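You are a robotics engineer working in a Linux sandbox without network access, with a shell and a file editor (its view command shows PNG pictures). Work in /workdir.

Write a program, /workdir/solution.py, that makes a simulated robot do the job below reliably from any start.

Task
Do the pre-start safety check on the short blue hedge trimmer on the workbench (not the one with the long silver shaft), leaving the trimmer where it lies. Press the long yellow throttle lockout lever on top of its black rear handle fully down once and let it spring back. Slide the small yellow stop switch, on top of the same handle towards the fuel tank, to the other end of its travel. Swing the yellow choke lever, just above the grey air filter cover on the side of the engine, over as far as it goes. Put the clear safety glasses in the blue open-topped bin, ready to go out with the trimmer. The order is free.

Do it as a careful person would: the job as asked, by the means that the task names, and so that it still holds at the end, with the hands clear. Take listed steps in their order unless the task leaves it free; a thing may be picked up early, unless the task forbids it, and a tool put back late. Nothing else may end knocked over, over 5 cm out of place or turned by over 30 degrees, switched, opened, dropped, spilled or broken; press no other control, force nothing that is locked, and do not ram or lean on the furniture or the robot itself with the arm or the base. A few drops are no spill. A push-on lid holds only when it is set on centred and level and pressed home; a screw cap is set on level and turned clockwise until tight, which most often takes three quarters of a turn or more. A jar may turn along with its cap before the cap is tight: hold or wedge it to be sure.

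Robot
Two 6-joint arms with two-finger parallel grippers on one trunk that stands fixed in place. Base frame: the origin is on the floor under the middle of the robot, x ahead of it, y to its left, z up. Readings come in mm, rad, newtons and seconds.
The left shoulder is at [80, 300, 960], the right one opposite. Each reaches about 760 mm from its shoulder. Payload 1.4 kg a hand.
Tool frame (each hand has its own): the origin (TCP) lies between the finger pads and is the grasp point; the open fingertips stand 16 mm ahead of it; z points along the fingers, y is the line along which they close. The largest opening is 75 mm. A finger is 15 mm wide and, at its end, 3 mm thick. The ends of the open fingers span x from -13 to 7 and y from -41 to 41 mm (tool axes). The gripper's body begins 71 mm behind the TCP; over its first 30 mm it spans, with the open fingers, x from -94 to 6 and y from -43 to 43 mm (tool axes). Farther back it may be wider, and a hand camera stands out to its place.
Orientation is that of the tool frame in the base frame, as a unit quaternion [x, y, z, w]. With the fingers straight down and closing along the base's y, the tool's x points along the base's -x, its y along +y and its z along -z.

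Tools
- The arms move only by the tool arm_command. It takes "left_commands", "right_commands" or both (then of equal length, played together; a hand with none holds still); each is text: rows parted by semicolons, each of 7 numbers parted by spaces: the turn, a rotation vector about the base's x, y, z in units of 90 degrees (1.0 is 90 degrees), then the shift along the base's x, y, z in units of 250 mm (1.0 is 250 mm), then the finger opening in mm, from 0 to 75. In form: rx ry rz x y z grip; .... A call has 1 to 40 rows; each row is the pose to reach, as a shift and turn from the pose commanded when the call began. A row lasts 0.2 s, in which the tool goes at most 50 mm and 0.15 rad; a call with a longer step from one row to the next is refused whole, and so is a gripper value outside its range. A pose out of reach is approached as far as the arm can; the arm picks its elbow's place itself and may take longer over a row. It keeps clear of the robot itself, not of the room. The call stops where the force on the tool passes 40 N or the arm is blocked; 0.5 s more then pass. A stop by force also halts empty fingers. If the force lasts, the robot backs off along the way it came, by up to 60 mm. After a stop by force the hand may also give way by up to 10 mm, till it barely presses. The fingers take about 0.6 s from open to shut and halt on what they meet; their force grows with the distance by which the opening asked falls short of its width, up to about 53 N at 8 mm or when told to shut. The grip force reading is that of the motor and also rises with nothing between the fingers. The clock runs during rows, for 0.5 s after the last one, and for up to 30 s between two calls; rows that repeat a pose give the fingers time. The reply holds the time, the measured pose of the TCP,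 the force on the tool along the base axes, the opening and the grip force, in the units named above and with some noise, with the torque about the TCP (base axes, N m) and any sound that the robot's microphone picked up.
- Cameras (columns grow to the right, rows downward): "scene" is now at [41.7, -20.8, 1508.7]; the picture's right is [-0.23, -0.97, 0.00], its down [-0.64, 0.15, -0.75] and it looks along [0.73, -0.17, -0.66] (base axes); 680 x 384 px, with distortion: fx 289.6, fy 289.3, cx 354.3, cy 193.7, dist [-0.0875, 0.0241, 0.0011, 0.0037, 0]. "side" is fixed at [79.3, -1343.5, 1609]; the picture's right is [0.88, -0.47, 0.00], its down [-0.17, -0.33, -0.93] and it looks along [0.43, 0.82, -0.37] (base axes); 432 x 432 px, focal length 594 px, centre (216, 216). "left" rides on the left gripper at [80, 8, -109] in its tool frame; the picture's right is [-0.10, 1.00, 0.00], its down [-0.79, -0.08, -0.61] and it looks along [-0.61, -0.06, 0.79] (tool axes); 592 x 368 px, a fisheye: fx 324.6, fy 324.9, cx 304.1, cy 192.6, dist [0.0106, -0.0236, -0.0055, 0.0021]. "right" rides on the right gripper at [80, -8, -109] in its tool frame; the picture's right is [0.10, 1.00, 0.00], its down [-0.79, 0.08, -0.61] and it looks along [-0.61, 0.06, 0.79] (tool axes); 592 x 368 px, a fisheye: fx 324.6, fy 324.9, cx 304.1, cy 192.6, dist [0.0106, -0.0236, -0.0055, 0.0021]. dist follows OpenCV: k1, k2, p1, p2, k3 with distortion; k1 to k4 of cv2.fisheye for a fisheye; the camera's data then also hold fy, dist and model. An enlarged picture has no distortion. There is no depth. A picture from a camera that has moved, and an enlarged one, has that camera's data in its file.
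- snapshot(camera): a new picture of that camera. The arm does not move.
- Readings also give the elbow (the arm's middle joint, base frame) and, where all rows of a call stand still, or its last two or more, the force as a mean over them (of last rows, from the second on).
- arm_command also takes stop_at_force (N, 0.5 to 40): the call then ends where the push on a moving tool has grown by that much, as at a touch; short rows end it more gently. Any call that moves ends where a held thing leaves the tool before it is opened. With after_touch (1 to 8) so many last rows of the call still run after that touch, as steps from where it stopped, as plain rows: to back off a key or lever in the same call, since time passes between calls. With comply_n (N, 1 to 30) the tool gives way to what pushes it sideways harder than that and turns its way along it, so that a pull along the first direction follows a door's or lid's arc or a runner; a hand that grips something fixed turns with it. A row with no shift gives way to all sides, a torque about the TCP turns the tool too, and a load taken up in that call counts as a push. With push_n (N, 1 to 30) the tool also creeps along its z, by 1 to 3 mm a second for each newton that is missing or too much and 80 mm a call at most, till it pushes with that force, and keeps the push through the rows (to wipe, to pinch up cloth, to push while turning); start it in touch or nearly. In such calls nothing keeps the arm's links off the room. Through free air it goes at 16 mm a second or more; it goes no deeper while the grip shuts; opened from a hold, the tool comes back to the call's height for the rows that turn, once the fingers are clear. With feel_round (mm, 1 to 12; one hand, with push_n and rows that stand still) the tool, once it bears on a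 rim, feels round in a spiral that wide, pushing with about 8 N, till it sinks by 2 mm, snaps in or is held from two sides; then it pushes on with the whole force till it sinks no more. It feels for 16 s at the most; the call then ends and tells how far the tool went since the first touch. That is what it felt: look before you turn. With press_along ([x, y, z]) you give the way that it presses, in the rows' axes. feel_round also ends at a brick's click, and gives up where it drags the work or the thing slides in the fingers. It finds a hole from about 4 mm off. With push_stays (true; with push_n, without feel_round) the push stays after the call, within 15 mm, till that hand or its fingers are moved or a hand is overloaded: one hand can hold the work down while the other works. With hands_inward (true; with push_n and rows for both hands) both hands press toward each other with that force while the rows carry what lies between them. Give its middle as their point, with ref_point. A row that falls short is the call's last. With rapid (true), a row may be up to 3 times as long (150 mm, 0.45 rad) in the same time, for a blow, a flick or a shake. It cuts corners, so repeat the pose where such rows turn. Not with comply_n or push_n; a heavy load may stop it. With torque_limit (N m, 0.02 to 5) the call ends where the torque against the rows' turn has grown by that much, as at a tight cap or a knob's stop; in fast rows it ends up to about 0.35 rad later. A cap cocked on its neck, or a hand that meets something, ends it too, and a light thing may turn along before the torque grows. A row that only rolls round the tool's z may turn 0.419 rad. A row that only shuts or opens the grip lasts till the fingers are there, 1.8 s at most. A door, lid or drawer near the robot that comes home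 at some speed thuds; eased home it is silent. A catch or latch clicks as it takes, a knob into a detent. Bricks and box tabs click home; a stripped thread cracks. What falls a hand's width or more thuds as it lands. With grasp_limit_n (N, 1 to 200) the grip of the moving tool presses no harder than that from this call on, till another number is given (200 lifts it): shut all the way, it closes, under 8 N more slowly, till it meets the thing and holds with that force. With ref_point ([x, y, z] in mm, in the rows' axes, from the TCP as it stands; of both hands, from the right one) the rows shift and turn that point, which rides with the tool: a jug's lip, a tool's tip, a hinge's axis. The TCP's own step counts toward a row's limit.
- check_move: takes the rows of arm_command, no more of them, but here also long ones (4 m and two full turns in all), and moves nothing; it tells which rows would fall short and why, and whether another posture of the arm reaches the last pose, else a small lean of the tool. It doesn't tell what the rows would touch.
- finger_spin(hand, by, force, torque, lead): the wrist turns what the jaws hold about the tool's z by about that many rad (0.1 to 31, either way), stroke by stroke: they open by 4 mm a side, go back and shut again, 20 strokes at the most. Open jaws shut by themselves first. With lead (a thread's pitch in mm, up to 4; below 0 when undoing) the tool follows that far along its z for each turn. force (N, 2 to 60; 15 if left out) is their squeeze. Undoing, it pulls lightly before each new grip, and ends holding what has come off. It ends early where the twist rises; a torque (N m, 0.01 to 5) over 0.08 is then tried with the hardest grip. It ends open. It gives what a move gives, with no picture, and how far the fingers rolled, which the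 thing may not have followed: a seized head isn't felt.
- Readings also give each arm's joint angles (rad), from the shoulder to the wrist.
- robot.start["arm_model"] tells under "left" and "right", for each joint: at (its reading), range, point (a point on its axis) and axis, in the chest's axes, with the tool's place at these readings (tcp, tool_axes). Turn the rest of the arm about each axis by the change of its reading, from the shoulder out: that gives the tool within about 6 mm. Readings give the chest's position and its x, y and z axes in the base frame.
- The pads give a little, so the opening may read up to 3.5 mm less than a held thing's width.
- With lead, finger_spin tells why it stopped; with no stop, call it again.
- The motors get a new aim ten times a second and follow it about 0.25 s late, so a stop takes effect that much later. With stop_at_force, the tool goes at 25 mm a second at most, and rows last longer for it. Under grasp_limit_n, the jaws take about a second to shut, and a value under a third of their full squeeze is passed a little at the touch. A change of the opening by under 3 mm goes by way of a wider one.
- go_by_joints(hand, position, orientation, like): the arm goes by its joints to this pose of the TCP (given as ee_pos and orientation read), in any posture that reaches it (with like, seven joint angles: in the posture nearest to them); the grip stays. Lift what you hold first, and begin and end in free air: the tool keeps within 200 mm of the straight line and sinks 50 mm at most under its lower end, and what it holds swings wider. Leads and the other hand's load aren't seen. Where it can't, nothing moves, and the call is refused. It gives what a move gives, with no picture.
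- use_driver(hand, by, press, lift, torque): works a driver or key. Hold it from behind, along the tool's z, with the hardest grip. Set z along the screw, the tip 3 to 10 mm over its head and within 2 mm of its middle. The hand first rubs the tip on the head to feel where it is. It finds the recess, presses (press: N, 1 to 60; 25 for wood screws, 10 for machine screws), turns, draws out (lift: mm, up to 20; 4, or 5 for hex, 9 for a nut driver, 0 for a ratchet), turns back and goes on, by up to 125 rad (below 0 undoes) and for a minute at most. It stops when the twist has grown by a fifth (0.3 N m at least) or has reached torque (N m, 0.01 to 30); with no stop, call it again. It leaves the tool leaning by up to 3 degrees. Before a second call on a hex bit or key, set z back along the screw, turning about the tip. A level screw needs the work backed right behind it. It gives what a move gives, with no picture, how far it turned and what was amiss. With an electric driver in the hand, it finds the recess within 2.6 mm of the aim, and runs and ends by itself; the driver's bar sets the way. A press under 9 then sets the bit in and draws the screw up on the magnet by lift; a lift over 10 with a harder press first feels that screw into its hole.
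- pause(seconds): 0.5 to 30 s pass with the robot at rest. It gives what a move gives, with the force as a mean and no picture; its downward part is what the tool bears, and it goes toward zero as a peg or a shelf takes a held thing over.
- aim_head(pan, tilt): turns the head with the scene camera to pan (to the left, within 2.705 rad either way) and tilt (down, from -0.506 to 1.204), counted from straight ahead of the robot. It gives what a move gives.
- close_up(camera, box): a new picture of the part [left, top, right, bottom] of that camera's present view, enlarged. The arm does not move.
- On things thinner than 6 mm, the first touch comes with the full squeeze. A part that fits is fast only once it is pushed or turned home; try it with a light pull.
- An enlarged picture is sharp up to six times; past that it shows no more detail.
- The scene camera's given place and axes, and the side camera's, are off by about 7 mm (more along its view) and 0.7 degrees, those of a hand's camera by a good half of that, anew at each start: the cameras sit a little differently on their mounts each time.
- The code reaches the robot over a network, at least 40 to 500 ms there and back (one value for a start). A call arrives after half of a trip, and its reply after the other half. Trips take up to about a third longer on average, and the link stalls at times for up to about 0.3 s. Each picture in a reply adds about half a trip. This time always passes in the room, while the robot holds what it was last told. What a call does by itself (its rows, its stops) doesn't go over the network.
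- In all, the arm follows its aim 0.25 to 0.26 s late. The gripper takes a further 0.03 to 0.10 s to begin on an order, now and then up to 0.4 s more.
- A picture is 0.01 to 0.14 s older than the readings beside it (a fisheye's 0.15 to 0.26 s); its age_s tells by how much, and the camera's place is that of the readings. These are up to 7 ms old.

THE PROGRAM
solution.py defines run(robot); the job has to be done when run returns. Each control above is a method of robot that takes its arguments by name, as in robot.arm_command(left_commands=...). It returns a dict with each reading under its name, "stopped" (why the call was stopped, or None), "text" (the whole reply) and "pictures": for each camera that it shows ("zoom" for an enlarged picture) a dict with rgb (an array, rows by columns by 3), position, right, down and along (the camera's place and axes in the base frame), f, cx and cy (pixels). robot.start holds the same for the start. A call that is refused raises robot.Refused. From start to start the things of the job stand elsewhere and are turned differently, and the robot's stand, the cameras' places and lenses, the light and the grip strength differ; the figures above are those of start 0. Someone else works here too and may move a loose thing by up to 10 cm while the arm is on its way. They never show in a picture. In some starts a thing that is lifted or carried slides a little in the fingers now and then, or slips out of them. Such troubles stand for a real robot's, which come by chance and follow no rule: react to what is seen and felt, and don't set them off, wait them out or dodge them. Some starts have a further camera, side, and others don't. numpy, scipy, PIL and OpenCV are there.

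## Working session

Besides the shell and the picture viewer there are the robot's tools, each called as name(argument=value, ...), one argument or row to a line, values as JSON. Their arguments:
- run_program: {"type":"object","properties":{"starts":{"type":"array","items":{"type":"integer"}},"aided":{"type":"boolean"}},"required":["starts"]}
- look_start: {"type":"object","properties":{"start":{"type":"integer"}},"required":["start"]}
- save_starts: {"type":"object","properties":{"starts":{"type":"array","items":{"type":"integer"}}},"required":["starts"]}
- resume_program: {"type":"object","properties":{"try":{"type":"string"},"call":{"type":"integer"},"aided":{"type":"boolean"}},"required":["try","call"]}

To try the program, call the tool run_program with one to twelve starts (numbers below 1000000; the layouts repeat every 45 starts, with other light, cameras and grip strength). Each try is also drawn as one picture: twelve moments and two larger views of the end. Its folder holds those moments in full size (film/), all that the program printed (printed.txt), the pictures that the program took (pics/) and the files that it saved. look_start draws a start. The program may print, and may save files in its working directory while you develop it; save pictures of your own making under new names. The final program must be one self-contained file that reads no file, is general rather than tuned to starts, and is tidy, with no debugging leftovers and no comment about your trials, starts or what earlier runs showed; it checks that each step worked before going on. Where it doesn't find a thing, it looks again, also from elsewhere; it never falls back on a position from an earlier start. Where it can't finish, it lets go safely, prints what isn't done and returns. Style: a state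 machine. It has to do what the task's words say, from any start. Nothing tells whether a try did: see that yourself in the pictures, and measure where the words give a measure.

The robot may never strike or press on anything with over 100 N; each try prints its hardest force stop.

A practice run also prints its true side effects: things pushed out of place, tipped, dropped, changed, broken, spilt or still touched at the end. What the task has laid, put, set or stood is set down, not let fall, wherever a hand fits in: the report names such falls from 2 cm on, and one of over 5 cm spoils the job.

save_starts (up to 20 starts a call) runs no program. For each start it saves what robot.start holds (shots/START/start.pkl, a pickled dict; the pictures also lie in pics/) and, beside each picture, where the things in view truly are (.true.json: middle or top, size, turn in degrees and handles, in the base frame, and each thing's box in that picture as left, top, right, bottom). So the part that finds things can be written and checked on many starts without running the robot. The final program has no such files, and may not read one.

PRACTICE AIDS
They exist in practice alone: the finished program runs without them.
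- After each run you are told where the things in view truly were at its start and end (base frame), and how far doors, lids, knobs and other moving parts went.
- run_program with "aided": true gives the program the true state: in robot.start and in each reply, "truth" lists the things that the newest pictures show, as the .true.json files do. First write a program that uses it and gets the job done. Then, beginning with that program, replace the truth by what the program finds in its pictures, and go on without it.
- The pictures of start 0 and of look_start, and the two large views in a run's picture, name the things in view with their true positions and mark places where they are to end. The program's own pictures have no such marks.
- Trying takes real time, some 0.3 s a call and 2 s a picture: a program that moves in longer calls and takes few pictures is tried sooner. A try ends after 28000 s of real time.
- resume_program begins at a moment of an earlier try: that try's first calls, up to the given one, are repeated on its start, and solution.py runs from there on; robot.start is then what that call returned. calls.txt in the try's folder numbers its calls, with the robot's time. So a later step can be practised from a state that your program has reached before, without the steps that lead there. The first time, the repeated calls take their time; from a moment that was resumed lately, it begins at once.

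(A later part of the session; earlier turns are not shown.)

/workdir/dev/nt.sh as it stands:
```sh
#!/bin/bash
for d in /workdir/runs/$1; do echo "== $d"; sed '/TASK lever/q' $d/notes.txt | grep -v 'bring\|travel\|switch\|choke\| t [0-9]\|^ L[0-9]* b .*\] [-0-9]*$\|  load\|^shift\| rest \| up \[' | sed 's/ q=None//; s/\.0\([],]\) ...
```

run_program(
  starts=[610,611,612,614,618,619,620,622,624,626,627,628],
  aided=true,
)

```text
start 610: the program ran to its end; ended at 210 s after 134 calls; force stops 0; side effects: none; picture: runs/073_start610/film.png
truly, at the start (base frame, mm): short hedge trimmer throttle lockout lever middle [549.0, 270.0, 1046.0], turned to -0.0 degrees (shut 0.0, open 9.0); short hedge trimmer stop switch middle [549.0, 211.0, 1065.0], slid to -0.0 (shut 0.0, open 11.0); short hedge trimmer choke lever middle [487.0, -1.0, 1065.0], turned to 0.0 degrees (shut 0.0, open 45.0); safety glasses middle [420.0, -180.0, 941.0], turned -90.0 degrees; parts bin middle [617.0, -391.0, 982.0], turned 39.0 degrees; safety glasses right temple middle [444.0, -184.0, 947.0], turned to -0.0 degrees (shut 0.0, open 88.0); safety glasses left temple middle [451.0, -175.0, 947.0], turned to -0.0 degrees (shut 0.0, open 88.0); short hedge trimmer throttle trigger middle [549.0, 232.0, 1012.0], turned to -0.0 degrees (shut 0.0, open 22.0); short hedge trimmer primer bulb middle [491.0, 58.0, 995.0], slid to -0.0 (shut 0.0, open 6.0); short hedge trimmer spark plug boot middle [514.0, -70.0, 1036.0], turned to -0.0 degrees (shut 0.0, open 38.0); short hedge trimmer fuel cap middle [549.0, 130.0, 1062.0], turned -90.0 degrees; short hedge trimmer filter cover knob middle [445.0, 5.0, 1023.0], turned to 0.0 degrees (shut 0.0, open 90.0);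 short hedge trimmer air filter cover middle [460.0, 5.0, 1024.0], turned to 0.0 degrees (shut 0.0, open 100.0); short hedge trimmer starter handle middle [504.0, 95.0, 1123.0], slid to -0.0 (shut 0.0, open 450.0); short hedge trimmer middle [551.0, 86.0, 1024.0], turned -90.0 degrees
truly, at the end (base frame, mm): short hedge trimmer throttle lockout lever middle [549.0, 270.0, 1046.0], turned to -0.0 degrees (shut 0.0, open 9.0); short hedge trimmer stop switch middle [549.0, 200.0, 1067.0], slid to 11.0 (shut 0.0, open 11.0); short hedge trimmer choke lever middle [479.0, 6.0, 1065.0], turned to 45.0 degrees (shut 0.0, open 45.0); safety glasses middle [591.0, -347.0, 945.0], turned 172.0 degrees; parts bin middle [617.0, -391.0, 982.0], turned 39.0 degrees
truly, parts that move: short hedge trimmer throttle lockout lever turns from 0 (shut) to 9 (open) degrees: -0 at the start, -0 to 9 on the way, -0 at the end; short hedge trimmer stop switch slides from 0 (shut) to 11 (open) mm: -0 at the start, -0 to 11 on the way, 11 at the end; short hedge trimmer choke lever turns from 0 (shut) to 45 (open) degrees: 0 at the start, 0 to 45 on the way, 45 at the end; safety glasses right temple turns from 0 (shut) to 88 (open) degrees: -0 at the start, -0 to 0.1 on the way, 0 at the end; safety glasses left temple turns from 0 (shut) to 88 (open) degrees: -0 at the start, -0 to 0.1 on the way, 0 at the end; short hedge trimmer throttle trigger turns from 0 (shut) to 22 (open) degrees: -0 at the start, -0 to -0 on the way, -0 at the end; short hedge trimmer primer bulb slides from 0 (shut) to 6 (open) mm: -0 at the start, -0 to -0 on the way, -0 at the end; short hedge trimmer spark plug boot turns from 0 (shut) to 38 (open) degrees: -0 at the start, -0 to -0 on the way, -0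 at the end
Trouble: the glasses could not be recognised from the hand.
The whole job is done.

start 611: the program ran to its end; ended at 183 s after 118 calls; force stops 0; side effects: none; picture: runs/073_start611/film.png
truly, at the start (base frame, mm): short hedge trimmer throttle lockout lever middle [590.0, 224.0, 1046.0], turned to -0.0 degrees (shut 0.0, open 9.0); short hedge trimmer stop switch middle [590.0, 165.0, 1065.0], slid to -0.0 (shut 0.0, open 11.0); short hedge trimmer choke lever middle [528.0, -47.0, 1065.0], turned to 0.0 degrees (shut 0.0, open 45.0); safety glasses middle [413.0, -95.0, 941.0], turned 59.0 degrees; parts bin middle [576.0, -458.0, 982.0], turned -84.0 degrees; safety glasses left temple middle [385.0, -83.0, 947.0], turned to -0.0 degrees (shut 0.0, open 88.0); safety glasses right temple middle [395.0, -79.0, 947.0], turned to 0.0 degrees (shut 0.0, open 88.0); short hedge trimmer throttle trigger middle [590.0, 186.0, 1012.0], turned to -0.0 degrees (shut 0.0, open 22.0); short hedge trimmer spark plug boot middle [555.0, -116.0, 1036.0], turned to -0.0 degrees (shut 0.0, open 38.0); short hedge trimmer filter cover knob middle [486.0, -41.0, 1023.0], turned to 0.0 degrees (shut 0.0, open 90.0); short hedge trimmer air filter cover middle [501.0, -41.0, 1024.0], turned to 0.0 degrees (shut 0.0, open 100.0); short hedge trimmer primer bulb middle [532.0, 12.0, 995.0], slid to -0.0 (shut 0.0, open 6.0); short hedge trimmer fuel cap middle [590.0, 84.0, 1062.0], turned -90.0 degrees; short hedge trimmer middle [592.0, 40.0, 1024.0], turned -90.0 degrees; short hedge trimmer starter handle middle [545.0, 49.0, 1123.0], slid to -0.0 (shut 0.0, open 450.0)
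truly, at the end (base frame, mm): short hedge trimmer throttle lockout lever middle [590.0, 224.0, 1046.0], turned to -0.0 degrees (shut 0.0, open 9.0); short hedge trimmer stop switch middle [590.0, 154.0, 1067.0], slid to 11.0 (shut 0.0, open 11.0); short hedge trimmer choke lever middle [520.0, -40.0, 1065.0], turned to 45.0 degrees (shut 0.0, open 45.0); safety glasses middle [548.0, -466.0, 945.0], turned -12.0 degrees; parts bin middle [576.0, -458.0, 982.0], turned -84.0 degrees
truly, parts that move: short hedge trimmer throttle lockout lever turns from 0 (shut) to 9 (open) degrees: -0 at the start, -0 to 9 on the way, -0 at the end; short hedge trimmer stop switch slides from 0 (shut) to 11 (open) mm: -0 at the start, -0 to 11 on the way, 11 at the end; short hedge trimmer choke lever turns from 0 (shut) to 45 (open) degrees: 0 at the start, 0 to 45 on the way, 45 at the end; safety glasses left temple turns from 0 (shut) to 88 (open) degrees: -0 at the start, -0 to 3.4 on the way, 3.1 at the end; safety glasses right temple turns from 0 (shut) to 88 (open) degrees: 0 at the start, 0 to 3.3 on the way, 2.3 at the end; short hedge trimmer throttle trigger turns from 0 (shut) to 22 (open) degrees: -0 at the start, -0 to -0 on the way, -0 at the end; short hedge trimmer spark plug boot turns from 0 (shut) to 38 (open) degrees: -0 at the start, -0 to -0 on the way, -0 at the end; short hedge trimmer filter cover knob turns from 0 (shut) to 90 (open) degrees: 0 at the start, 0 to 0 on the way, 0 at the end
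The whole job is done.

start 612: the program ran to its end; ended at 179 s after 120 calls; force stops 0; side effects: none; picture: runs/073_start612/film.png
truly, at the start (base frame, mm): short hedge trimmer throttle lockout lever middle [590.0, 289.0, 1046.0], turned to -0.0 degrees (shut 0.0, open 9.0); short hedge trimmer stop switch middle [590.0, 230.0, 1065.0], slid to -0.0 (shut 0.0, open 11.0); short hedge trimmer choke lever middle [528.0, 18.0, 1065.0], turned to 0.0 degrees (shut 0.0, open 45.0); safety glasses middle [413.0, -141.0, 941.0], turned -73.0 degrees; parts bin middle [525.0, -398.0, 982.0], turned -94.0 degrees; safety glasses right temple middle [437.0, -138.0, 947.0], turned to -0.0 degrees (shut 0.0, open 88.0); safety glasses left temple middle [442.0, -128.0, 947.0], turned to -0.0 degrees (shut 0.0, open 88.0); short hedge trimmer throttle trigger middle [590.0, 251.0, 1012.0], turned to -0.0 degrees (shut 0.0, open 22.0); short hedge trimmer primer bulb middle [532.0, 77.0, 995.0], slid to -0.0 (shut 0.0, open 6.0); short hedge trimmer spark plug boot middle [555.0, -51.0, 1036.0], turned to -0.0 degrees (shut 0.0, open 38.0); short hedge trimmer filter cover knob middle [486.0, 24.0, 1023.0], turned to 0.0 degrees (shut 0.0, open 90.0); short hedge trimmer air filter cover middle [501.0, 24.0, 1024.0], turned to 0.0 degrees (shut 0.0, open 100.0); short hedge trimmer fuel cap middle [590.0, 149.0, 1062.0], turned -90.0 degrees; short hedge trimmer starter handle middle [545.0, 114.0, 1123.0], slid to -0.0 (shut 0.0, open 450.0); short hedge trimmer middle [592.0, 105.0, 1024.0], turned -90.0 degrees
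truly, at the end (base frame, mm): short hedge trimmer throttle lockout lever middle [590.0, 289.0, 1046.0], turned to -0.0 degrees (shut 0.0, open 9.0); short hedge trimmer stop switch middle [590.0, 219.0, 1067.0], slid to 11.0 (shut 0.0, open 11.0); short hedge trimmer choke lever middle [520.0, 25.0, 1065.0], turned to 45.0 degrees (shut 0.0, open 45.0); safety glasses middle [514.0, -392.0, 945.0], turned -18.0 degrees; parts bin middle [525.0, -398.0, 982.0], turned -94.0 degrees
truly, parts that move: short hedge trimmer throttle lockout lever turns from 0 (shut) to 9 (open) degrees: -0 at the start, -0 to 9 on the way, -0 at the end; short hedge trimmer stop switch slides from 0 (shut) to 11 (open) mm: -0 at the start, -0 to 11 on the way, 11 at the end; short hedge trimmer choke lever turns from 0 (shut) to 45 (open) degrees: 0 at the start, 0 to 45 on the way, 45 at the end; safety glasses right temple turns from 0 (shut) to 88 (open) degrees: -0 at the start, -0 to 0.2 on the way, -0 at the end; safety glasses left temple turns from 0 (shut) to 88 (open) degrees: -0 at the start, -0 to -0 on the way, 0 at the end; short hedge trimmer throttle trigger turns from 0 (shut) to 22 (open) degrees: -0 at the start, -0 to -0 on the way, -0 at the end; short hedge trimmer primer bulb slides from 0 (shut) to 6 (open) mm: -0 at the start, -0 to -0 on the way, -0 at the end; short hedge trimmer spark plug boot turns from 0 (shut) to 38 (open) degrees: -0 at the start, -0 to -0 on the way, -0 at the end
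The whole job is done.

start 614: the program ran to its end; ended at 182 s after 122 calls; force stops 0; side effects: none; picture: runs/073_start614/film.png
truly, at the start (base frame, mm): short hedge trimmer throttle lockout lever middle [640.0, 357.0, 1046.0], turned to -0.0 degrees (shut 0.0, open 9.0); short hedge trimmer stop switch middle [640.0, 298.0, 1065.0], slid to -0.0 (shut 0.0, open 11.0); short hedge trimmer choke lever middle [578.0, 86.0, 1065.0], turned to 0.0 degrees (shut 0.0, open 45.0); safety glasses middle [486.0, -69.0, 941.0], turned -96.0 degrees; parts bin middle [609.0, -337.0, 982.0], turned 46.0 degrees; safety glasses right temple middle [509.0, -76.0, 947.0], turned to -0.0 degrees (shut 0.0, open 88.0); safety glasses left temple middle [517.0, -68.0, 947.0], turned to -0.0 degrees (shut 0.0, open 88.0); short hedge trimmer primer bulb middle [582.0, 145.0, 995.0], slid to -0.0 (shut 0.0, open 6.0); short hedge trimmer filter cover knob middle [536.0, 92.0, 1023.0], turned to 0.0 degrees (shut 0.0, open 90.0); short hedge trimmer air filter cover middle [551.0, 92.0, 1024.0], turned to 0.0 degrees (shut 0.0, open 100.0); short hedge trimmer throttle trigger middle [640.0, 319.0, 1012.0], turned to -0.0 degrees (shut 0.0, open 22.0); short hedge trimmer fuel cap middle [640.0, 217.0, 1062.0], turned -90.0 degrees; short hedge trimmer starter handle middle [595.0, 182.0, 1123.0], slid to -0.0 (shut 0.0, open 450.0); short hedge trimmer middle [642.0, 173.0, 1024.0], turned -90.0 degrees; short hedge trimmer spark plug boot middle [605.0, 17.0, 1036.0], turned to -0.0 degrees (shut 0.0, open 38.0)
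truly, at the end (base frame, mm): short hedge trimmer throttle lockout lever middle [640.0, 357.0, 1046.0], turned to -0.0 degrees (shut 0.0, open 9.0); short hedge trimmer stop switch middle [640.0, 287.0, 1067.0], slid to 11.0 (shut 0.0, open 11.0); short hedge trimmer choke lever middle [570.0, 93.0, 1065.0], turned to 45.0 degrees (shut 0.0, open 45.0); safety glasses middle [587.0, -330.0, 945.0], turned 129.0 degrees; parts bin middle [609.0, -337.0, 982.0], turned 46.0 degrees
truly, parts that move: short hedge trimmer throttle lockout lever turns from 0 (shut) to 9 (open) degrees: -0 at the start, -0 to 9 on the way, -0 at the end; short hedge trimmer stop switch slides from 0 (shut) to 11 (open) mm: -0 at the start, -0 to 11 on the way, 11 at the end; short hedge trimmer choke lever turns from 0 (shut) to 45 (open) degrees: 0 at the start, 0 to 45 on the way, 45 at the end; safety glasses right temple turns from 0 (shut) to 88 (open) degrees: -0 at the start, -0 to 0.7 on the way, 0.4 at the end; safety glasses left temple turns from 0 (shut) to 88 (open) degrees: -0 at the start, -0 to 0.1 on the way, 0 at the end; short hedge trimmer primer bulb slides from 0 (shut) to 6 (open) mm: -0 at the start, -0 to -0 on the way, -0 at the end; short hedge trimmer filter cover knob turns from 0 (shut) to 90 (open) degrees: 0 at the start, 0 to 0 on the way, 0 at the end; short hedge trimmer air filter cover turns from 0 (shut) to 100 (open) degrees: 0 at the start, 0 to 0 on the way, 0 at the end
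The whole job is done.

start 618: the program ran to its end; ended at 187 s after 113 calls; force stops 0; side effects: none; picture: runs/073_start618/film.png
truly, at the start (base frame, mm): short hedge trimmer throttle lockout lever middle [640.0, 344.0, 1046.0], turned to -0.0 degrees (shut 0.0, open 9.0); short hedge trimmer stop switch middle [640.0, 285.0, 1065.0], slid to -0.0 (shut 0.0, open 11.0); short hedge trimmer choke lever middle [578.0, 73.0, 1065.0], turned to 0.0 degrees (shut 0.0, open 45.0); safety glasses middle [463.0, -117.0, 941.0], turned -113.0 degrees; parts bin middle [607.0, -318.0, 982.0], turned 95.0 degrees; safety glasses right temple middle [483.0, -131.0, 947.0], turned to -0.0 degrees (shut 0.0, open 88.0); safety glasses left temple middle [493.0, -125.0, 947.0], turned to -0.0 degrees (shut 0.0, open 88.0); short hedge trimmer primer bulb middle [582.0, 132.0, 995.0], slid to -0.0 (shut 0.0, open 6.0); short hedge trimmer filter cover knob middle [536.0, 79.0, 1023.0], turned to 0.0 degrees (shut 0.0, open 90.0); short hedge trimmer air filter cover middle [551.0, 79.0, 1024.0], turned to 0.0 degrees (shut 0.0, open 100.0); short hedge trimmer throttle trigger middle [640.0, 306.0, 1012.0], turned to -0.0 degrees (shut 0.0, open 22.0); short hedge trimmer fuel cap middle [640.0, 204.0, 1062.0], turned -90.0 degrees; short hedge trimmer starter handle middle [595.0, 169.0, 1123.0], slid to -0.0 (shut 0.0, open 450.0); short hedge trimmer middle [642.0, 160.0, 1024.0], turned -90.0 degrees; short hedge trimmer spark plug boot middle [605.0, 4.0, 1036.0], turned to -0.0 degrees (shut 0.0, open 38.0)
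truly, at the end (base frame, mm): short hedge trimmer throttle lockout lever middle [640.0, 344.0, 1046.0], turned to -0.0 degrees (shut 0.0, open 9.0); short hedge trimmer stop switch middle [640.0, 274.0, 1067.0], slid to 11.0 (shut 0.0, open 11.0); short hedge trimmer choke lever middle [570.0, 80.0, 1065.0], turned to 45.0 degrees (shut 0.0, open 45.0); safety glasses middle [600.0, -325.0, 945.0], turned 177.0 degrees; parts bin middle [607.0, -318.0, 982.0], turned 95.0 degrees
truly, parts that move: short hedge trimmer throttle lockout lever turns from 0 (shut) to 9 (open) degrees: -0 at the start, -0 to 9 on the way, -0 at the end; short hedge trimmer stop switch slides from 0 (shut) to 11 (open) mm: -0 at the start, -0 to 11 on the way, 11 at the end; short hedge trimmer choke lever turns from 0 (shut) to 45 (open) degrees: 0 at the start, 0 to 45 on the way, 45 at the end; safety glasses right temple turns from 0 (shut) to 88 (open) degrees: -0 at the start, -0 to 0.1 on the way, -0 at the end; safety glasses left temple turns from 0 (shut) to 88 (open) degrees: -0 at the start, -0 to -0 on the way, 0 at the end; short hedge trimmer primer bulb slides from 0 (shut) to 6 (open) mm: -0 at the start, -0 to -0 on the way, -0 at the end; short hedge trimmer filter cover knob turns from 0 (shut) to 90 (open) degrees: 0 at the start, 0 to 0 on the way, 0 at the end; short hedge trimmer air filter cover turns from 0 (shut) to 100 (open) degrees: 0 at the start, 0 to 0 on the way, 0 at the end
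The whole job is done.

start 619: the program ran to its end; ended at 181 s after 116 calls; force stops 0; side effects: none; picture: runs/073_start619/film.png
truly, at the start (base frame, mm): short hedge trimmer throttle lockout lever middle [640.0, 173.0, 1046.0], turned to -0.0 degrees (shut 0.0, open 9.0); short hedge trimmer stop switch middle [640.0, 114.0, 1065.0], slid to -0.0 (shut 0.0, open 11.0); short hedge trimmer choke lever middle [578.0, -98.0, 1065.0], turned to 0.0 degrees (shut 0.0, open 45.0); safety glasses middle [457.0, -208.0, 941.0], turned 86.0 degrees; parts bin middle [559.0, -546.0, 982.0], turned -138.0 degrees; safety glasses left temple middle [426.0, -210.0, 947.0], turned to -0.0 degrees (shut 0.0, open 88.0); safety glasses right temple middle [433.0, -202.0, 947.0], turned to -0.0 degrees (shut 0.0, open 88.0); short hedge trimmer filter cover knob middle [536.0, -92.0, 1023.0], turned to 0.0 degrees (shut 0.0, open 90.0); short hedge trimmer air filter cover middle [551.0, -92.0, 1024.0], turned to 0.0 degrees (shut 0.0, open 100.0); short hedge trimmer spark plug boot middle [605.0, -167.0, 1036.0], turned to -0.0 degrees (shut 0.0, open 38.0); short hedge trimmer throttle trigger middle [640.0, 135.0, 1012.0], turned to -0.0 degrees (shut 0.0, open 22.0); short hedge trimmer primer bulb middle [582.0, -39.0, 995.0], slid to -0.0 (shut 0.0, open 6.0); short hedge trimmer middle [642.0, -11.0, 1024.0], turned -90.0 degrees
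truly, at the end (base frame, mm): short hedge trimmer throttle lockout lever middle [640.0, 173.0, 1046.0], turned to -0.0 degrees (shut 0.0, open 9.0); short hedge trimmer stop switch middle [640.0, 103.0, 1067.0], slid to 11.0 (shut 0.0, open 11.0); short hedge trimmer choke lever middle [570.0, -91.0, 1065.0], turned to 45.0 degrees (shut 0.0, open 45.0); safety glasses middle [543.0, -525.0, 945.0], turned -65.0 degrees; parts bin middle [559.0, -546.0, 982.0], turned -138.0 degrees
truly, parts that move: short hedge trimmer throttle lockout lever turns from 0 (shut) to 9 (open) degrees: -0 at the start, -0 to 8.8 on the way, -0 at the end; short hedge trimmer stop switch slides from 0 (shut) to 11 (open) mm: -0 at the start, -0 to 11 on the way, 11 at the end; short hedge trimmer choke lever turns from 0 (shut) to 45 (open) degrees: 0 at the start, 0 to 45 on the way, 45 at the end; safety glasses left temple turns from 0 (shut) to 88 (open) degrees: -0 at the start, -0 to 1.8 on the way, 1 at the end; safety glasses right temple turns from 0 (shut) to 88 (open) degrees: -0 at the start, -0 to -0 on the way, -0 at the end; short hedge trimmer filter cover knob turns from 0 (shut) to 90 (open) degrees: 0 at the start, 0 to 0 on the way, 0 at the end; short hedge trimmer air filter cover turns from 0 (shut) to 100 (open) degrees: 0 at the start, 0 to 0 on the way, 0 at the end; short hedge trimmer spark plug boot turns from 0 (shut) to 38 (open) degrees: -0 at the start, -0 to -0 on the way, -0 at the end
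The whole job is done.

start 620: the program ran to its end; ended at 198 s after 116 calls; force stops 0; side effects: none; picture: runs/073_start620/film.png
truly, at the start (base frame, mm): short hedge trimmer throttle lockout lever middle [590.0, 285.0, 1046.0], turned to -0.0 degrees (shut 0.0, open 9.0); short hedge trimmer stop switch middle [590.0, 226.0, 1065.0], slid to -0.0 (shut 0.0, open 11.0); short hedge trimmer choke lever middle [528.0, 14.0, 1065.0], turned to 0.0 degrees (shut 0.0, open 45.0); safety glasses middle [426.0, -73.0, 941.0], turned -110.0 degrees; parts bin middle [587.0, -408.0, 982.0], turned 154.0 degrees; safety glasses right temple middle [447.0, -85.0, 947.0], turned to -0.0 degrees (shut 0.0, open 88.0); safety glasses left temple middle [457.0, -80.0, 947.0], turned to -0.0 degrees (shut 0.0, open 88.0); short hedge trimmer throttle trigger middle [590.0, 247.0, 1012.0], turned to -0.0 degrees (shut 0.0, open 22.0); short hedge trimmer primer bulb middle [532.0, 73.0, 995.0], slid to -0.0 (shut 0.0, open 6.0); short hedge trimmer filter cover knob middle [486.0, 20.0, 1023.0], turned to 0.0 degrees (shut 0.0, open 90.0); short hedge trimmer air filter cover middle [501.0, 20.0, 1024.0], turned to 0.0 degrees (shut 0.0, open 100.0); short hedge trimmer fuel cap middle [590.0, 145.0, 1062.0], turned -90.0 degrees; short hedge trimmer spark plug boot middle [555.0, -55.0, 1036.0], turned to -0.0 degrees (shut 0.0, open 38.0); short hedge trimmer starter handle middle [545.0, 110.0, 1123.0], slid to -0.0 (shut 0.0, open 450.0); short hedge trimmer middle [592.0, 101.0, 1024.0], turned -90.0 degrees
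truly, at the end (base frame, mm): short hedge trimmer throttle lockout lever middle [590.0, 285.0, 1046.0], turned to -0.0 degrees (shut 0.0, open 9.0); short hedge trimmer stop switch middle [590.0, 215.0, 1067.0], slid to 11.0 (shut 0.0, open 11.0); short hedge trimmer choke lever middle [520.0, 21.0, 1065.0], turned to 45.0 degrees (shut 0.0, open 45.0); safety glasses middle [597.0, -435.0, 945.0], turned 112.0 degrees; parts bin middle [587.0, -408.0, 982.0], turned 154.0 degrees
truly, parts that move: short hedge trimmer throttle lockout lever turns from 0 (shut) to 9 (open) degrees: -0 at the start, -0 to 9 on the way, -0 at the end; short hedge trimmer stop switch slides from 0 (shut) to 11 (open) mm: -0 at the start, -0 to 11 on the way, 11 at the end; short hedge trimmer choke lever turns from 0 (shut) to 45 (open) degrees: 0 at the start, 0 to 45 on the way, 45 at the end; safety glasses right temple turns from 0 (shut) to 88 (open) degrees: -0 at the start, -0 to 1 on the way, 0.7 at the end; safety glasses left temple turns from 0 (shut) to 88 (open) degrees: -0 at the start, -0 to 0.4 on the way, -0 at the end; short hedge trimmer throttle trigger turns from 0 (shut) to 22 (open) degrees: -0 at the start, -0 to -0 on the way, -0 at the end; short hedge trimmer primer bulb slides from 0 (shut) to 6 (open) mm: -0 at the start, -0 to -0 on the way, -0 at the end; short hedge trimmer filter cover knob turns from 0 (shut) to 90 (open) degrees: 0 at the start, 0 to 0 on the way, 0 at the end
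The whole job is done.

start 622: the program ran to its end; ended at 189 s after 116 calls; force stops 0; side effects: none; picture: runs/073_start622/film.png
truly, at the start (base frame, mm): short hedge trimmer throttle lockout lever middle [590.0, 357.0, 1046.0], turned to -0.0 degrees (shut 0.0, open 9.0); short hedge trimmer stop switch middle [590.0, 298.0, 1065.0], slid to -0.0 (shut 0.0, open 11.0); short hedge trimmer choke lever middle [528.0, 86.0, 1065.0], turned to 0.0 degrees (shut 0.0, open 45.0); safety glasses middle [429.0, -16.0, 941.0], turned -80.0 degrees; parts bin middle [525.0, -313.0, 982.0], turned 53.0 degrees; short hedge trimmer primer bulb middle [532.0, 145.0, 995.0], slid to -0.0 (shut 0.0, open 6.0); short hedge trimmer filter cover knob middle [486.0, 92.0, 1023.0], turned to 0.0 degrees (shut 0.0, open 90.0); short hedge trimmer throttle trigger middle [590.0, 319.0, 1012.0], turned to -0.0 degrees (shut 0.0, open 22.0); short hedge trimmer air filter cover middle [501.0, 92.0, 1024.0], turned to 0.0 degrees (shut 0.0, open 100.0); safety glasses left temple middle [459.0, -6.0, 947.0], turned to -0.0 degrees (shut 0.0, open 88.0); short hedge trimmer fuel cap middle [590.0, 217.0, 1062.0], turned -90.0 degrees; safety glasses right temple middle [453.0, -16.0, 947.0], turned to -0.0 degrees (shut 0.0, open 88.0); short hedge trimmer starter handle middle [545.0, 182.0, 1123.0], slid to -0.0 (shut 0.0, open 450.0); short hedge trimmer middle [592.0, 173.0, 1024.0], turned -90.0 degrees; short hedge trimmer spark plug boot middle [555.0, 17.0, 1036.0], turned to -0.0 degrees (shut 0.0, open 38.0)
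truly, at the end (base frame, mm): short hedge trimmer throttle lockout lever middle [590.0, 357.0, 1046.0], turned to -0.0 degrees (shut 0.0, open 9.0); short hedge trimmer stop switch middle [590.0, 287.0, 1067.0], slid to 11.0 (shut 0.0, open 11.0); short hedge trimmer choke lever middle [520.0, 93.0, 1065.0], turned to 45.0 degrees (shut 0.0, open 45.0); safety glasses middle [544.0, -333.0, 945.0], turned 150.0 degrees; parts bin middle [525.0, -313.0, 982.0], turned 53.0 degrees
truly, parts that move: short hedge trimmer throttle lockout lever turns from 0 (shut) to 9 (open) degrees: -0 at the start, -0 to 9 on the way, -0 at the end; short hedge trimmer stop switch slides from 0 (shut) to 11 (open) mm: -0 at the start, -0 to 11 on the way, 11 at the end; short hedge trimmer choke lever turns from 0 (shut) to 45 (open) degrees: 0 at the start, 0 to 45 on the way, 45 at the end; short hedge trimmer primer bulb slides from 0 (shut) to 6 (open) mm: -0 at the start, -0 to -0 on the way, -0 at the end; short hedge trimmer filter cover knob turns from 0 (shut) to 90 (open) degrees: 0 at the start, 0 to 0 on the way, 0 at the end; short hedge trimmer throttle trigger turns from 0 (shut) to 22 (open) degrees: -0 at the start, -0 to -0 on the way, -0 at the end; short hedge trimmer air filter cover turns from 0 (shut) to 100 (open) degrees: 0 at the start, 0 to 0 on the way, 0 at the end; safety glasses left temple turns from 0 (shut) to 88 (open) degrees: -0 at the start, -0 to 0.1 on the way, -0 at the end
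The whole job is done.

start 624: the program ran to its end; ended at 174 s after 116 calls; force stops 0; side effects: none; picture: runs/073_start624/film.png
truly, at the start (base frame, mm): short hedge trimmer throttle lockout lever middle [640.0, 357.0, 1046.0], turned to -0.0 degrees (shut 0.0, open 9.0); short hedge trimmer stop switch middle [640.0, 298.0, 1065.0], slid to -0.0 (shut 0.0, open 11.0); short hedge trimmer choke lever middle [578.0, 86.0, 1065.0], turned to 0.0 degrees (shut 0.0, open 45.0); safety glasses middle [511.0, -93.0, 941.0], turned -90.0 degrees; parts bin middle [603.0, -340.0, 982.0], turned 52.0 degrees; safety glasses right temple middle [535.0, -97.0, 947.0], turned to -0.0 degrees (shut 0.0, open 88.0); safety glasses left temple middle [542.0, -88.0, 947.0], turned to -0.0 degrees (shut 0.0, open 88.0); short hedge trimmer primer bulb middle [582.0, 145.0, 995.0], slid to -0.0 (shut 0.0, open 6.0); short hedge trimmer filter cover knob middle [536.0, 92.0, 1023.0], turned to 0.0 degrees (shut 0.0, open 90.0); short hedge trimmer air filter cover middle [551.0, 92.0, 1024.0], turned to 0.0 degrees (shut 0.0, open 100.0); short hedge trimmer throttle trigger middle [640.0, 319.0, 1012.0], turned to -0.0 degrees (shut 0.0, open 22.0); short hedge trimmer fuel cap middle [640.0, 217.0, 1062.0], turned -90.0 degrees; short hedge trimmer starter handle middle [595.0, 182.0, 1123.0], slid to -0.0 (shut 0.0, open 450.0); short hedge trimmer middle [642.0, 173.0, 1024.0], turned -90.0 degrees; short hedge trimmer spark plug boot middle [605.0, 17.0, 1036.0], turned to -0.0 degrees (shut 0.0, open 38.0)
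truly, at the end (base frame, mm): short hedge trimmer throttle lockout lever middle [640.0, 357.0, 1046.0], turned to -0.0 degrees (shut 0.0, open 9.0); short hedge trimmer stop switch middle [640.0, 287.0, 1067.0], slid to 11.0 (shut 0.0, open 11.0); short hedge trimmer choke lever middle [570.0, 93.0, 1065.0], turned to 45.0 degrees (shut 0.0, open 45.0); safety glasses middle [592.0, -351.0, 945.0], turned -13.0 degrees; parts bin middle [603.0, -340.0, 982.0], turned 51.0 degrees
truly, parts that move: short hedge trimmer throttle lockout lever turns from 0 (shut) to 9 (open) degrees: -0 at the start, -0 to 9 on the way, -0 at the end; short hedge trimmer stop switch slides from 0 (shut) to 11 (open) mm: -0 at the start, -0 to 11 on the way, 11 at the end; short hedge trimmer choke lever turns from 0 (shut) to 45 (open) degrees: 0 at the start, 0 to 45 on the way, 45 at the end; safety glasses right temple turns from 0 (shut) to 88 (open) degrees: -0 at the start, -0 to -0 on the way, -0 at the end; safety glasses left temple turns from 0 (shut) to 88 (open) degrees: -0 at the start, -0 to -0 on the way, -0 at the end; short hedge trimmer primer bulb slides from 0 (shut) to 6 (open) mm: -0 at the start, -0 to -0 on the way, -0 at the end; short hedge trimmer filter cover knob turns from 0 (shut) to 90 (open) degrees: 0 at the start, 0 to 0 on the way, 0 at the end; short hedge trimmer air filter cover turns from 0 (shut) to 100 (open) degrees: 0 at the start, 0 to 0 on the way, 0 at the end
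The whole job is done.

start 626: the program ran to its end; ended at 324 s after 175 calls; force stops 0; side effects: none; picture: runs/073_start626/film.png
truly, at the start (base frame, mm): short hedge trimmer throttle lockout lever middle [540.0, 343.0, 1046.0], turned to -0.0 degrees (shut 0.0, open 9.0); short hedge trimmer stop switch middle [540.0, 284.0, 1065.0], slid to -0.0 (shut 0.0, open 11.0); short hedge trimmer choke lever middle [478.0, 72.0, 1065.0], turned to 0.0 degrees (shut 0.0, open 45.0); safety glasses middle [349.0, -97.0, 941.0], turned 92.0 degrees; parts bin middle [569.0, -373.0, 982.0], turned 50.0 degrees; short hedge trimmer throttle trigger middle [540.0, 305.0, 1012.0], turned to -0.0 degrees (shut 0.0, open 22.0); short hedge trimmer fuel cap middle [540.0, 203.0, 1062.0], turned -90.0 degrees; short hedge trimmer starter handle middle [495.0, 168.0, 1123.0], slid to -0.0 (shut 0.0, open 450.0); short hedge trimmer primer bulb middle [482.0, 131.0, 995.0], slid to -0.0 (shut 0.0, open 6.0); short hedge trimmer filter cover knob middle [436.0, 78.0, 1023.0], turned to 0.0 degrees (shut 0.0, open 90.0); short hedge trimmer air filter cover middle [451.0, 78.0, 1024.0], turned to 0.0 degrees (shut 0.0, open 100.0); short hedge trimmer middle [542.0, 159.0, 1024.0], turned -90.0 degrees; safety glasses left temple middle [319.0, -103.0, 947.0], turned to 0.0 degrees (shut 0.0, open 88.0); safety glasses right temple middle [325.0, -93.0, 947.0], turned to -0.0 degrees (shut 0.0, open 88.0); short hedge trimmer spark plug boot middle [505.0, 3.0, 1036.0], turned to -0.0 degrees (shut 0.0, open 38.0)
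truly, at the end (base frame, mm): short hedge trimmer throttle lockout lever middle [540.0, 343.0, 1046.0], turned to -0.0 degrees (shut 0.0, open 9.0); short hedge trimmer stop switch middle [540.0, 273.0, 1067.0], slid to 11.0 (shut 0.0, open 11.0); short hedge trimmer choke lever middle [470.0, 79.0, 1065.0], turned to 45.0 degrees (shut 0.0, open 45.0); safety glasses middle [564.0, -365.0, 945.0], turned -23.0 degrees; parts bin middle [569.0, -373.0, 982.0], turned 50.0 degrees
truly, parts that move: short hedge trimmer throttle lockout lever turns from 0 (shut) to 9 (open) degrees: -0 at the start, -0 to 9 on the way, -0 at the end; short hedge trimmer stop switch slides from 0 (shut) to 11 (open) mm: -0 at the start, -0 to 11 on the way, 11 at the end; short hedge trimmer choke lever turns from 0 (shut) to 45 (open) degrees: 0 at the start, 0 to 45 on the way, 45 at the end; short hedge trimmer throttle trigger turns from 0 (shut) to 22 (open) degrees: -0 at the start, -0 to -0 on the way, -0 at the end; short hedge trimmer starter handle slides from 0 (shut) to 450 (open) mm: -0 at the start, -0 to -0 on the way, -0 at the end; short hedge trimmer primer bulb slides from 0 (shut) to 6 (open) mm: -0 at the start, -0 to -0 on the way, -0 at the end; short hedge trimmer filter cover knob turns from 0 (shut) to 90 (open) degrees: 0 at the start, 0 to 0 on the way, 0 at the end; short hedge trimmer air filter cover turns from 0 (shut) to 100 (open) degrees: 0 at the start, 0 to 0 on the way, 0 at the end
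Trouble: the glasses could not be recognised from the hand.
The whole job is done.

start 627: the program ran to its end; ended at 185 s after 129 calls; force stops 0; side effects: none; picture: runs/073_start627/film.png
truly, at the start (base frame, mm): short hedge trimmer throttle lockout lever middle [590.0, 206.0, 1046.0], turned to -0.0 degrees (shut 0.0, open 9.0); short hedge trimmer stop switch middle [590.0, 147.0, 1065.0], slid to -0.0 (shut 0.0, open 11.0); short hedge trimmer choke lever middle [528.0, -65.0, 1065.0], turned to 0.0 degrees (shut 0.0, open 45.0); safety glasses middle [427.0, -208.0, 941.0], turned -96.0 degrees; parts bin middle [487.0, -484.0, 982.0], turned -115.0 degrees; safety glasses right temple middle [450.0, -215.0, 947.0], turned to -0.0 degrees (shut 0.0, open 88.0); safety glasses left temple middle [458.0, -207.0, 947.0], turned to -0.0 degrees (shut 0.0, open 88.0); short hedge trimmer filter cover knob middle [486.0, -59.0, 1023.0], turned to 0.0 degrees (shut 0.0, open 90.0); short hedge trimmer throttle trigger middle [590.0, 168.0, 1012.0], turned to -0.0 degrees (shut 0.0, open 22.0); short hedge trimmer spark plug boot middle [555.0, -134.0, 1036.0], turned to -0.0 degrees (shut 0.0, open 38.0); short hedge trimmer air filter cover middle [501.0, -59.0, 1024.0], turned to 0.0 degrees (shut 0.0, open 100.0); short hedge trimmer primer bulb middle [532.0, -6.0, 995.0], slid to -0.0 (shut 0.0, open 6.0); short hedge trimmer middle [592.0, 22.0, 1024.0], turned -90.0 degrees; short hedge trimmer fuel cap middle [590.0, 66.0, 1062.0], turned -90.0 degrees; short hedge trimmer starter handle middle [545.0, 31.0, 1123.0], slid to -0.0 (shut 0.0, open 450.0)
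truly, at the end (base frame, mm): short hedge trimmer throttle lockout lever middle [590.0, 206.0, 1046.0], turned to -0.0 degrees (shut 0.0, open 9.0); short hedge trimmer stop switch middle [590.0, 136.0, 1067.0], slid to 11.0 (shut 0.0, open 11.0); short hedge trimmer choke lever middle [520.0, -58.0, 1065.0], turned to 45.0 degrees (shut 0.0, open 45.0); safety glasses middle [466.0, -486.0, 945.0], turned 170.0 degrees; parts bin middle [487.0, -484.0, 982.0], turned -115.0 degrees; safety glasses right temple middle [458.0, -509.0, 951.0], turned to -0.0 degrees (shut 0.0, open 88.0); safety glasses left temple middle [465.0, -517.0, 951.0], turned to 0.1 degrees (shut 0.0, open 88.0)
truly, parts that move: short hedge trimmer throttle lockout lever turns from 0 (shut) to 9 (open) degrees: -0 at the start, -0 to 9 on the way, -0 at the end; short hedge trimmer stop switch slides from 0 (shut) to 11 (open) mm: -0 at the start, -0 to 11 on the way, 11 at the end; short hedge trimmer choke lever turns from 0 (shut) to 45 (open) degrees: 0 at the start, 0 to 45 on the way, 45 at the end; safety glasses right temple turns from 0 (shut) to 88 (open) degrees: -0 at the start, -0 to -0 on the way, -0 at the end; safety glasses left temple turns from 0 (shut) to 88 (open) degrees: -0 at the start, -0 to 0.4 on the way, 0.1 at the end; short hedge trimmer filter cover knob turns from 0 (shut) to 90 (open) degrees: 0 at the start, 0 to 0 on the way, 0 at the end; short hedge trimmer throttle trigger turns from 0 (shut) to 22 (open) degrees: -0 at the start, -0 to -0 on the way, -0 at the end; short hedge trimmer spark plug boot turns from 0 (shut) to 38 (open) degrees: -0 at the start, -0 to -0 on the way, -0 at the end
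The whole job is done.

start 628: the program ran to its end; ended at 192 s after 119 calls; force stops 0; side effects: none; picture: runs/073_start628/film.png
truly, at the start (base frame, mm): short hedge trimmer throttle lockout lever middle [690.0, 301.0, 1046.0], turned to -0.0 degrees (shut 0.0, open 9.0); short hedge trimmer stop switch middle [690.0, 242.0, 1065.0], slid to -0.0 (shut 0.0, open 11.0); short hedge trimmer choke lever middle [628.0, 30.0, 1065.0], turned to 0.0 degrees (shut 0.0, open 45.0); safety glasses middle [513.0, -92.0, 941.0], turned 112.0 degrees; parts bin middle [668.0, -405.0, 982.0], turned -42.0 degrees; safety glasses left temple middle [486.0, -108.0, 947.0], turned to 0.0 degrees (shut 0.0, open 88.0); safety glasses right temple middle [489.0, -97.0, 947.0], turned to -0.0 degrees (shut 0.0, open 88.0); short hedge trimmer throttle trigger middle [690.0, 263.0, 1012.0], turned to -0.0 degrees (shut 0.0, open 22.0); short hedge trimmer primer bulb middle [632.0, 89.0, 995.0], slid to -0.0 (shut 0.0, open 6.0); short hedge trimmer filter cover knob middle [586.0, 36.0, 1023.0], turned to 0.0 degrees (shut 0.0, open 90.0); short hedge trimmer air filter cover middle [601.0, 36.0, 1024.0], turned to 0.0 degrees (shut 0.0, open 100.0); short hedge trimmer fuel cap middle [690.0, 161.0, 1062.0], turned -90.0 degrees; short hedge trimmer starter handle middle [645.0, 126.0, 1123.0], slid to -0.0 (shut 0.0, open 450.0); short hedge trimmer spark plug boot middle [655.0, -39.0, 1036.0], turned to -0.0 degrees (shut 0.0, open 38.0); short hedge trimmer middle [692.0, 117.0, 1024.0], turned -90.0 degrees
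truly, at the end (base frame, mm): short hedge trimmer throttle lockout lever middle [690.0, 301.0, 1046.0], turned to -0.0 degrees (shut 0.0, open 9.0); short hedge trimmer stop switch middle [690.0, 231.0, 1067.0], slid to 11.0 (shut 0.0, open 11.0); short hedge trimmer choke lever middle [620.0, 37.0, 1065.0], turned to 45.0 degrees (shut 0.0, open 45.0); safety glasses middle [687.0, -423.0, 945.0], turned 45.0 degrees; parts bin middle [668.0, -405.0, 982.0], turned -42.0 degrees
truly, parts that move: short hedge trimmer throttle lockout lever turns from 0 (shut) to 9 (open) degrees: -0 at the start, -0 to 9 on the way, -0 at the end; short hedge trimmer stop switch slides from 0 (shut) to 11 (open) mm: -0 at the start, -0 to 11 on the way, 11 at the end; short hedge trimmer choke lever turns from 0 (shut) to 45 (open) degrees: 0 at the start, 0 to 45 on the way, 45 at the end; safety glasses left temple turns from 0 (shut) to 88 (open) degrees: 0 at the start, 0 to 6 on the way, 4.9 at the end; safety glasses right temple turns from 0 (shut) to 88 (open) degrees: -0 at the start, -0 to 2.2 on the way, 1.9 at the end; short hedge trimmer throttle trigger turns from 0 (shut) to 22 (open) degrees: -0 at the start, -0 to -0 on the way, -0 at the end; short hedge trimmer primer bulb slides from 0 (shut) to 6 (open) mm: -0 at the start, -0 to -0 on the way, -0 at the end; short hedge trimmer filter cover knob turns from 0 (shut) to 90 (open) degrees: 0 at the start, 0 to 0 on the way, 0 at the end
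The whole job is done.
```

```bash
cd /workdir/dev; grep -c DEV ../solution.py; grep -h "^hover" ../runs/073_*/notes.txt | awk '{printf "%s:%s/%s ", $2,$4,$5; if ($2==45) print ""}' | sed 's/\.0//g'; grep -h "!!\|~~" ../runs/073_*/notes.txt | cut -c1-200; grep -h "^gap.*lockout" ../runs/07[03]_*/notes.txt ../runs/068_*/notes.txt | cut -c1-50 | tr '\n' '|'; ./nt.sh 073_start610 16; ./nt.sh 073_start626 50
```

```text
71
195:37/39 145:37/36 95:38/36 45:38/38 
195:61/62 145:69/69 95:58/58 45:60/60 
195:47/48 145:57/56 95:50/50 45:51/52 
195:41/42 145:40/39 95:38/40 45:38/38 
195:44/45 145:43/43 95:46/47 45:44/44 
195:44/43 145:51/50 95:42/43 45:41/40 
195:38/37 145:38/37 95:38/37 45:38/38 
195:39/40 145:39/40 95:40/39 45:39/39 
195:38/39 145:38/37 95:38/39 45:39/37 
195:54/53 145:55/55 95:53/53 45:54/54 
195:71/70 145:75/75 95:77/77 45:76/75 
195:39/38 145:39/39 95:39/38 45:43/44 
  !! stopped in row 1 (left hand): the held thing left the tool; the commanded pose is now the measured one []
  !! stopped in row 1 (left hand): the held thing left the tool; the commanded pose is now the measured one []
gap 35.4 True {'lockout': 9.0, 'stop': -0.0, 'chok|gap 35.0 True {'lockout': 9.0, 'stop': -0.0, 'chok|gap 35.3 True {'lockout': 9.0, 'stop': -0.0, 'chok|gap 34.5 True {'lockout': 9.0, 'stop': -0.0, 'chok|gap 34.7 True {'lockout': 9.0, 'stop': -0.0, 'chok|gap 35.4 True {'lockout': 9.0, 'stop': -0.0, 'chok|gap 35.7 True {'lockout': 8.8, 'stop': -0.0, 'chok|gap 35.7 True {'lockout': 9.0, 'stop': -0.0, 'chok|gap 35.1 True {'lockout': 9.0, 'stop': -0.0, 'chok|gap 35.7 True {'lockout': 9.0, 'stop': -0.0, 'chok|gap 35.2 True {'lockout': 9.0, 'stop': -0.0, 'chok|gap 35.0 True {'lockout': 9.0, 'stop': -0.0, 'chok|gap 35.1 True {'lockout': 9.0, 'stop': -0.0, 'chok|gap 35.6 True {'lockout':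 9.0, 'stop': -0.0, 'chok|gap 35.1 True {'lockout': 9.0, 'stop': -0.0, 'chok|gap 35.0 True {'lockout': 9.0, 'stop': -0.0, 'chok|gap 35.2 True {'lockout': 9.0, 'stop': -0.0, 'chok|gap 35.3 True {'lockout': 9.0, 'stop': -0.0, 'chok|gap 34.9 True {'lockout': 9.0, 'stop': -0.0, 'chok|gap 35.3 True {'lockout': 9.0, 'stop': -0.0, 'chok|gap 35.5 True {'lockout': 9.0, 'stop': -0.0, 'chok|gap 35.7 True {'lockout': 9.0, 'stop': -0.0, 'chok|gap 35.6 True {'lockout': 9.0, 'stop': -0.0, 'chok|gap 35.8 True {'lockout': 9.0, 'stop': -0.0, 'chok|gap 34.8 True {'lockout': 9.0, 'stop': -0.0, 'chok|== /workdir/runs/073_start610
TASK glasses 1|edge -176.0 0.3|correct right [-3.1 -0.9 -3. ] [-1. -2. 2.]|pinch False 5 137|direct 28 1442 2000 x=35 dip=90 lean=0 back=-0 -> fall=15 low=-12 tilt=46 roll=-10 clear=7 q=[-13 46 46 51 -25 -38]|plan 0 28 11 x=35 dip=90 lean=10 back=-9 -> fall=15 low=-12 tilt=46 roll=-10 clear=7 q=[-13 46 46 51 -25 -38]| L5 g 0.94 j=8/2 tip=[ 39 -30 91]| L6 g 0.27 LOST j=13/3 tip=[ 18 -18 54]|TROUBLE the glasses could not be recognised from the hand|TASK glasses 2|edge -180.0 0.3|correct right [ 0.1 -0.1 -0.2] [-1. 0. 0.]|pinch False 5 9|direct 22 1725 2000 x=-26 dip=73 lean=0 back=-0 -> fall=10 low=0 tilt=19 roll=8 clear=3 q=[-5 50 39 59 6 25]|plan 0 22 7 x=-27 dip=73 lean=10 back=-10 -> fall=10 low=0 tilt=19 roll=8 clear=3 q=[-5 50 39 59 6 25]| L12 g 0.94 j=9/1 tip=[-12 -37 89]|
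== /workdir/runs/073_start626
TASK glasses 1|correct right [-5.2 -0.5 0.1] [-33. -1. 3.]|edge -208.0 0.29|pinch False 2 4|direct 10 1715 953 x=-41 dip=64 lean=0 back=-0 -> fall=3 low=2 tilt=5 roll=-4 clear=2 q=[-2 42 53 72 22 39]|plan 0 10 6 x=-41 dip=64 lean=0 back=-0 -> fall=3 low=2 tilt=5 roll=-4 clear=2 q=[-2 42 53 72 22 39]| L60 g 0.85 j=25/6 tip=[-32 -6 81]| L61 g 0.39 LOST j=18/1 tip=[-55 -23 45]|TROUBLE the glasses could not be recognised from the hand|TASK glasses 2|edge -208.0 0.3|correct right [-0.1 -0.1 -0. ] [-1. 0. 0.]|pinch False 0 4|direct 9 1937 926 x=-40 dip=58 lean=0 back=-0 -> fall=6 low=2 tilt=9 roll=-6 clear=6 q=[-2 41 53 72 24 37]|plan 0 9 6 x=-40 dip=58 lean=0 back=-0 -> fall=6 low=2 tilt=9 roll=-6 clear=6 q=[-2 41 53 72 24 37]| L67 g 0.86 j=5/3 tip=[-54 -4 85]| L68 g 0.85 j=1/0 tip=[-47 -8 46]| L69 g 0.89 j=0/0 tip=[-36 -14 17]|gap 4.6|way out [6. 0. 0.] 79.0 74.0 93.0 32.0| L70 g held 0.68/0.61 j=3/8 tip=[-38 -11 17]| view 397 -1.4 0.82 [ 9. 18. 54. 75. 6. 29.]| L72 b 0.90/0.98/1 j=3/1 tip=[ 55 175 202]| L73 g held 0.51/0.51 LOST j=2/1 tip=[-36 -12 17]|re 3 f7|hover 195 elbow 54.0 53.0 [ 0. -0. -1.]| L74 g held 0.61/0.61 j=3/1 tip=[-36 -12 17]| L76 b 0.95/1.00/0 j=2/0 tip=[-39 66 219]|re 3 f7|hover 145 elbow 55.0 55.0 [ 1. -0. 3.]| L77 g held 0.62/0.62 j=3/3 tip=[-38 -11 17]| L79 b 0.97/1.00/0 j=1/0 tip=[-32 52 176]|re 2 f6|hover 95 elbow 53.0 53.0 [-0. 1. 1.]| L80 g held 0.60/0.60 j=5/4 tip=[-34 -13 18]| L82 b 0.94/0.74/0 j=3/0 tip=[-25 45 126]|re 3 f7|hover 45 elbow 54.0 54.0 [ 1. -1. -3.]| L84 b 0.95/0.83/0 j=2/1 tip=[-22 39 78]|re 3 f7|release [-4.3 3.9 -3.6] 4.5 [-9.7 0.8 -2.2]|[([570 -368 953] -20 8 [921 984])|gap 0.0| view 757 -1.92 0.92 [-15. 13. 59. 63. -3. 105.]| L86 b 0.94/0.79/18 j=21/4 tip=[-27 16 298]| pale 1955 1.0|[([564 -365 945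] -23 0 [924 967])|TASK lever 1|
```

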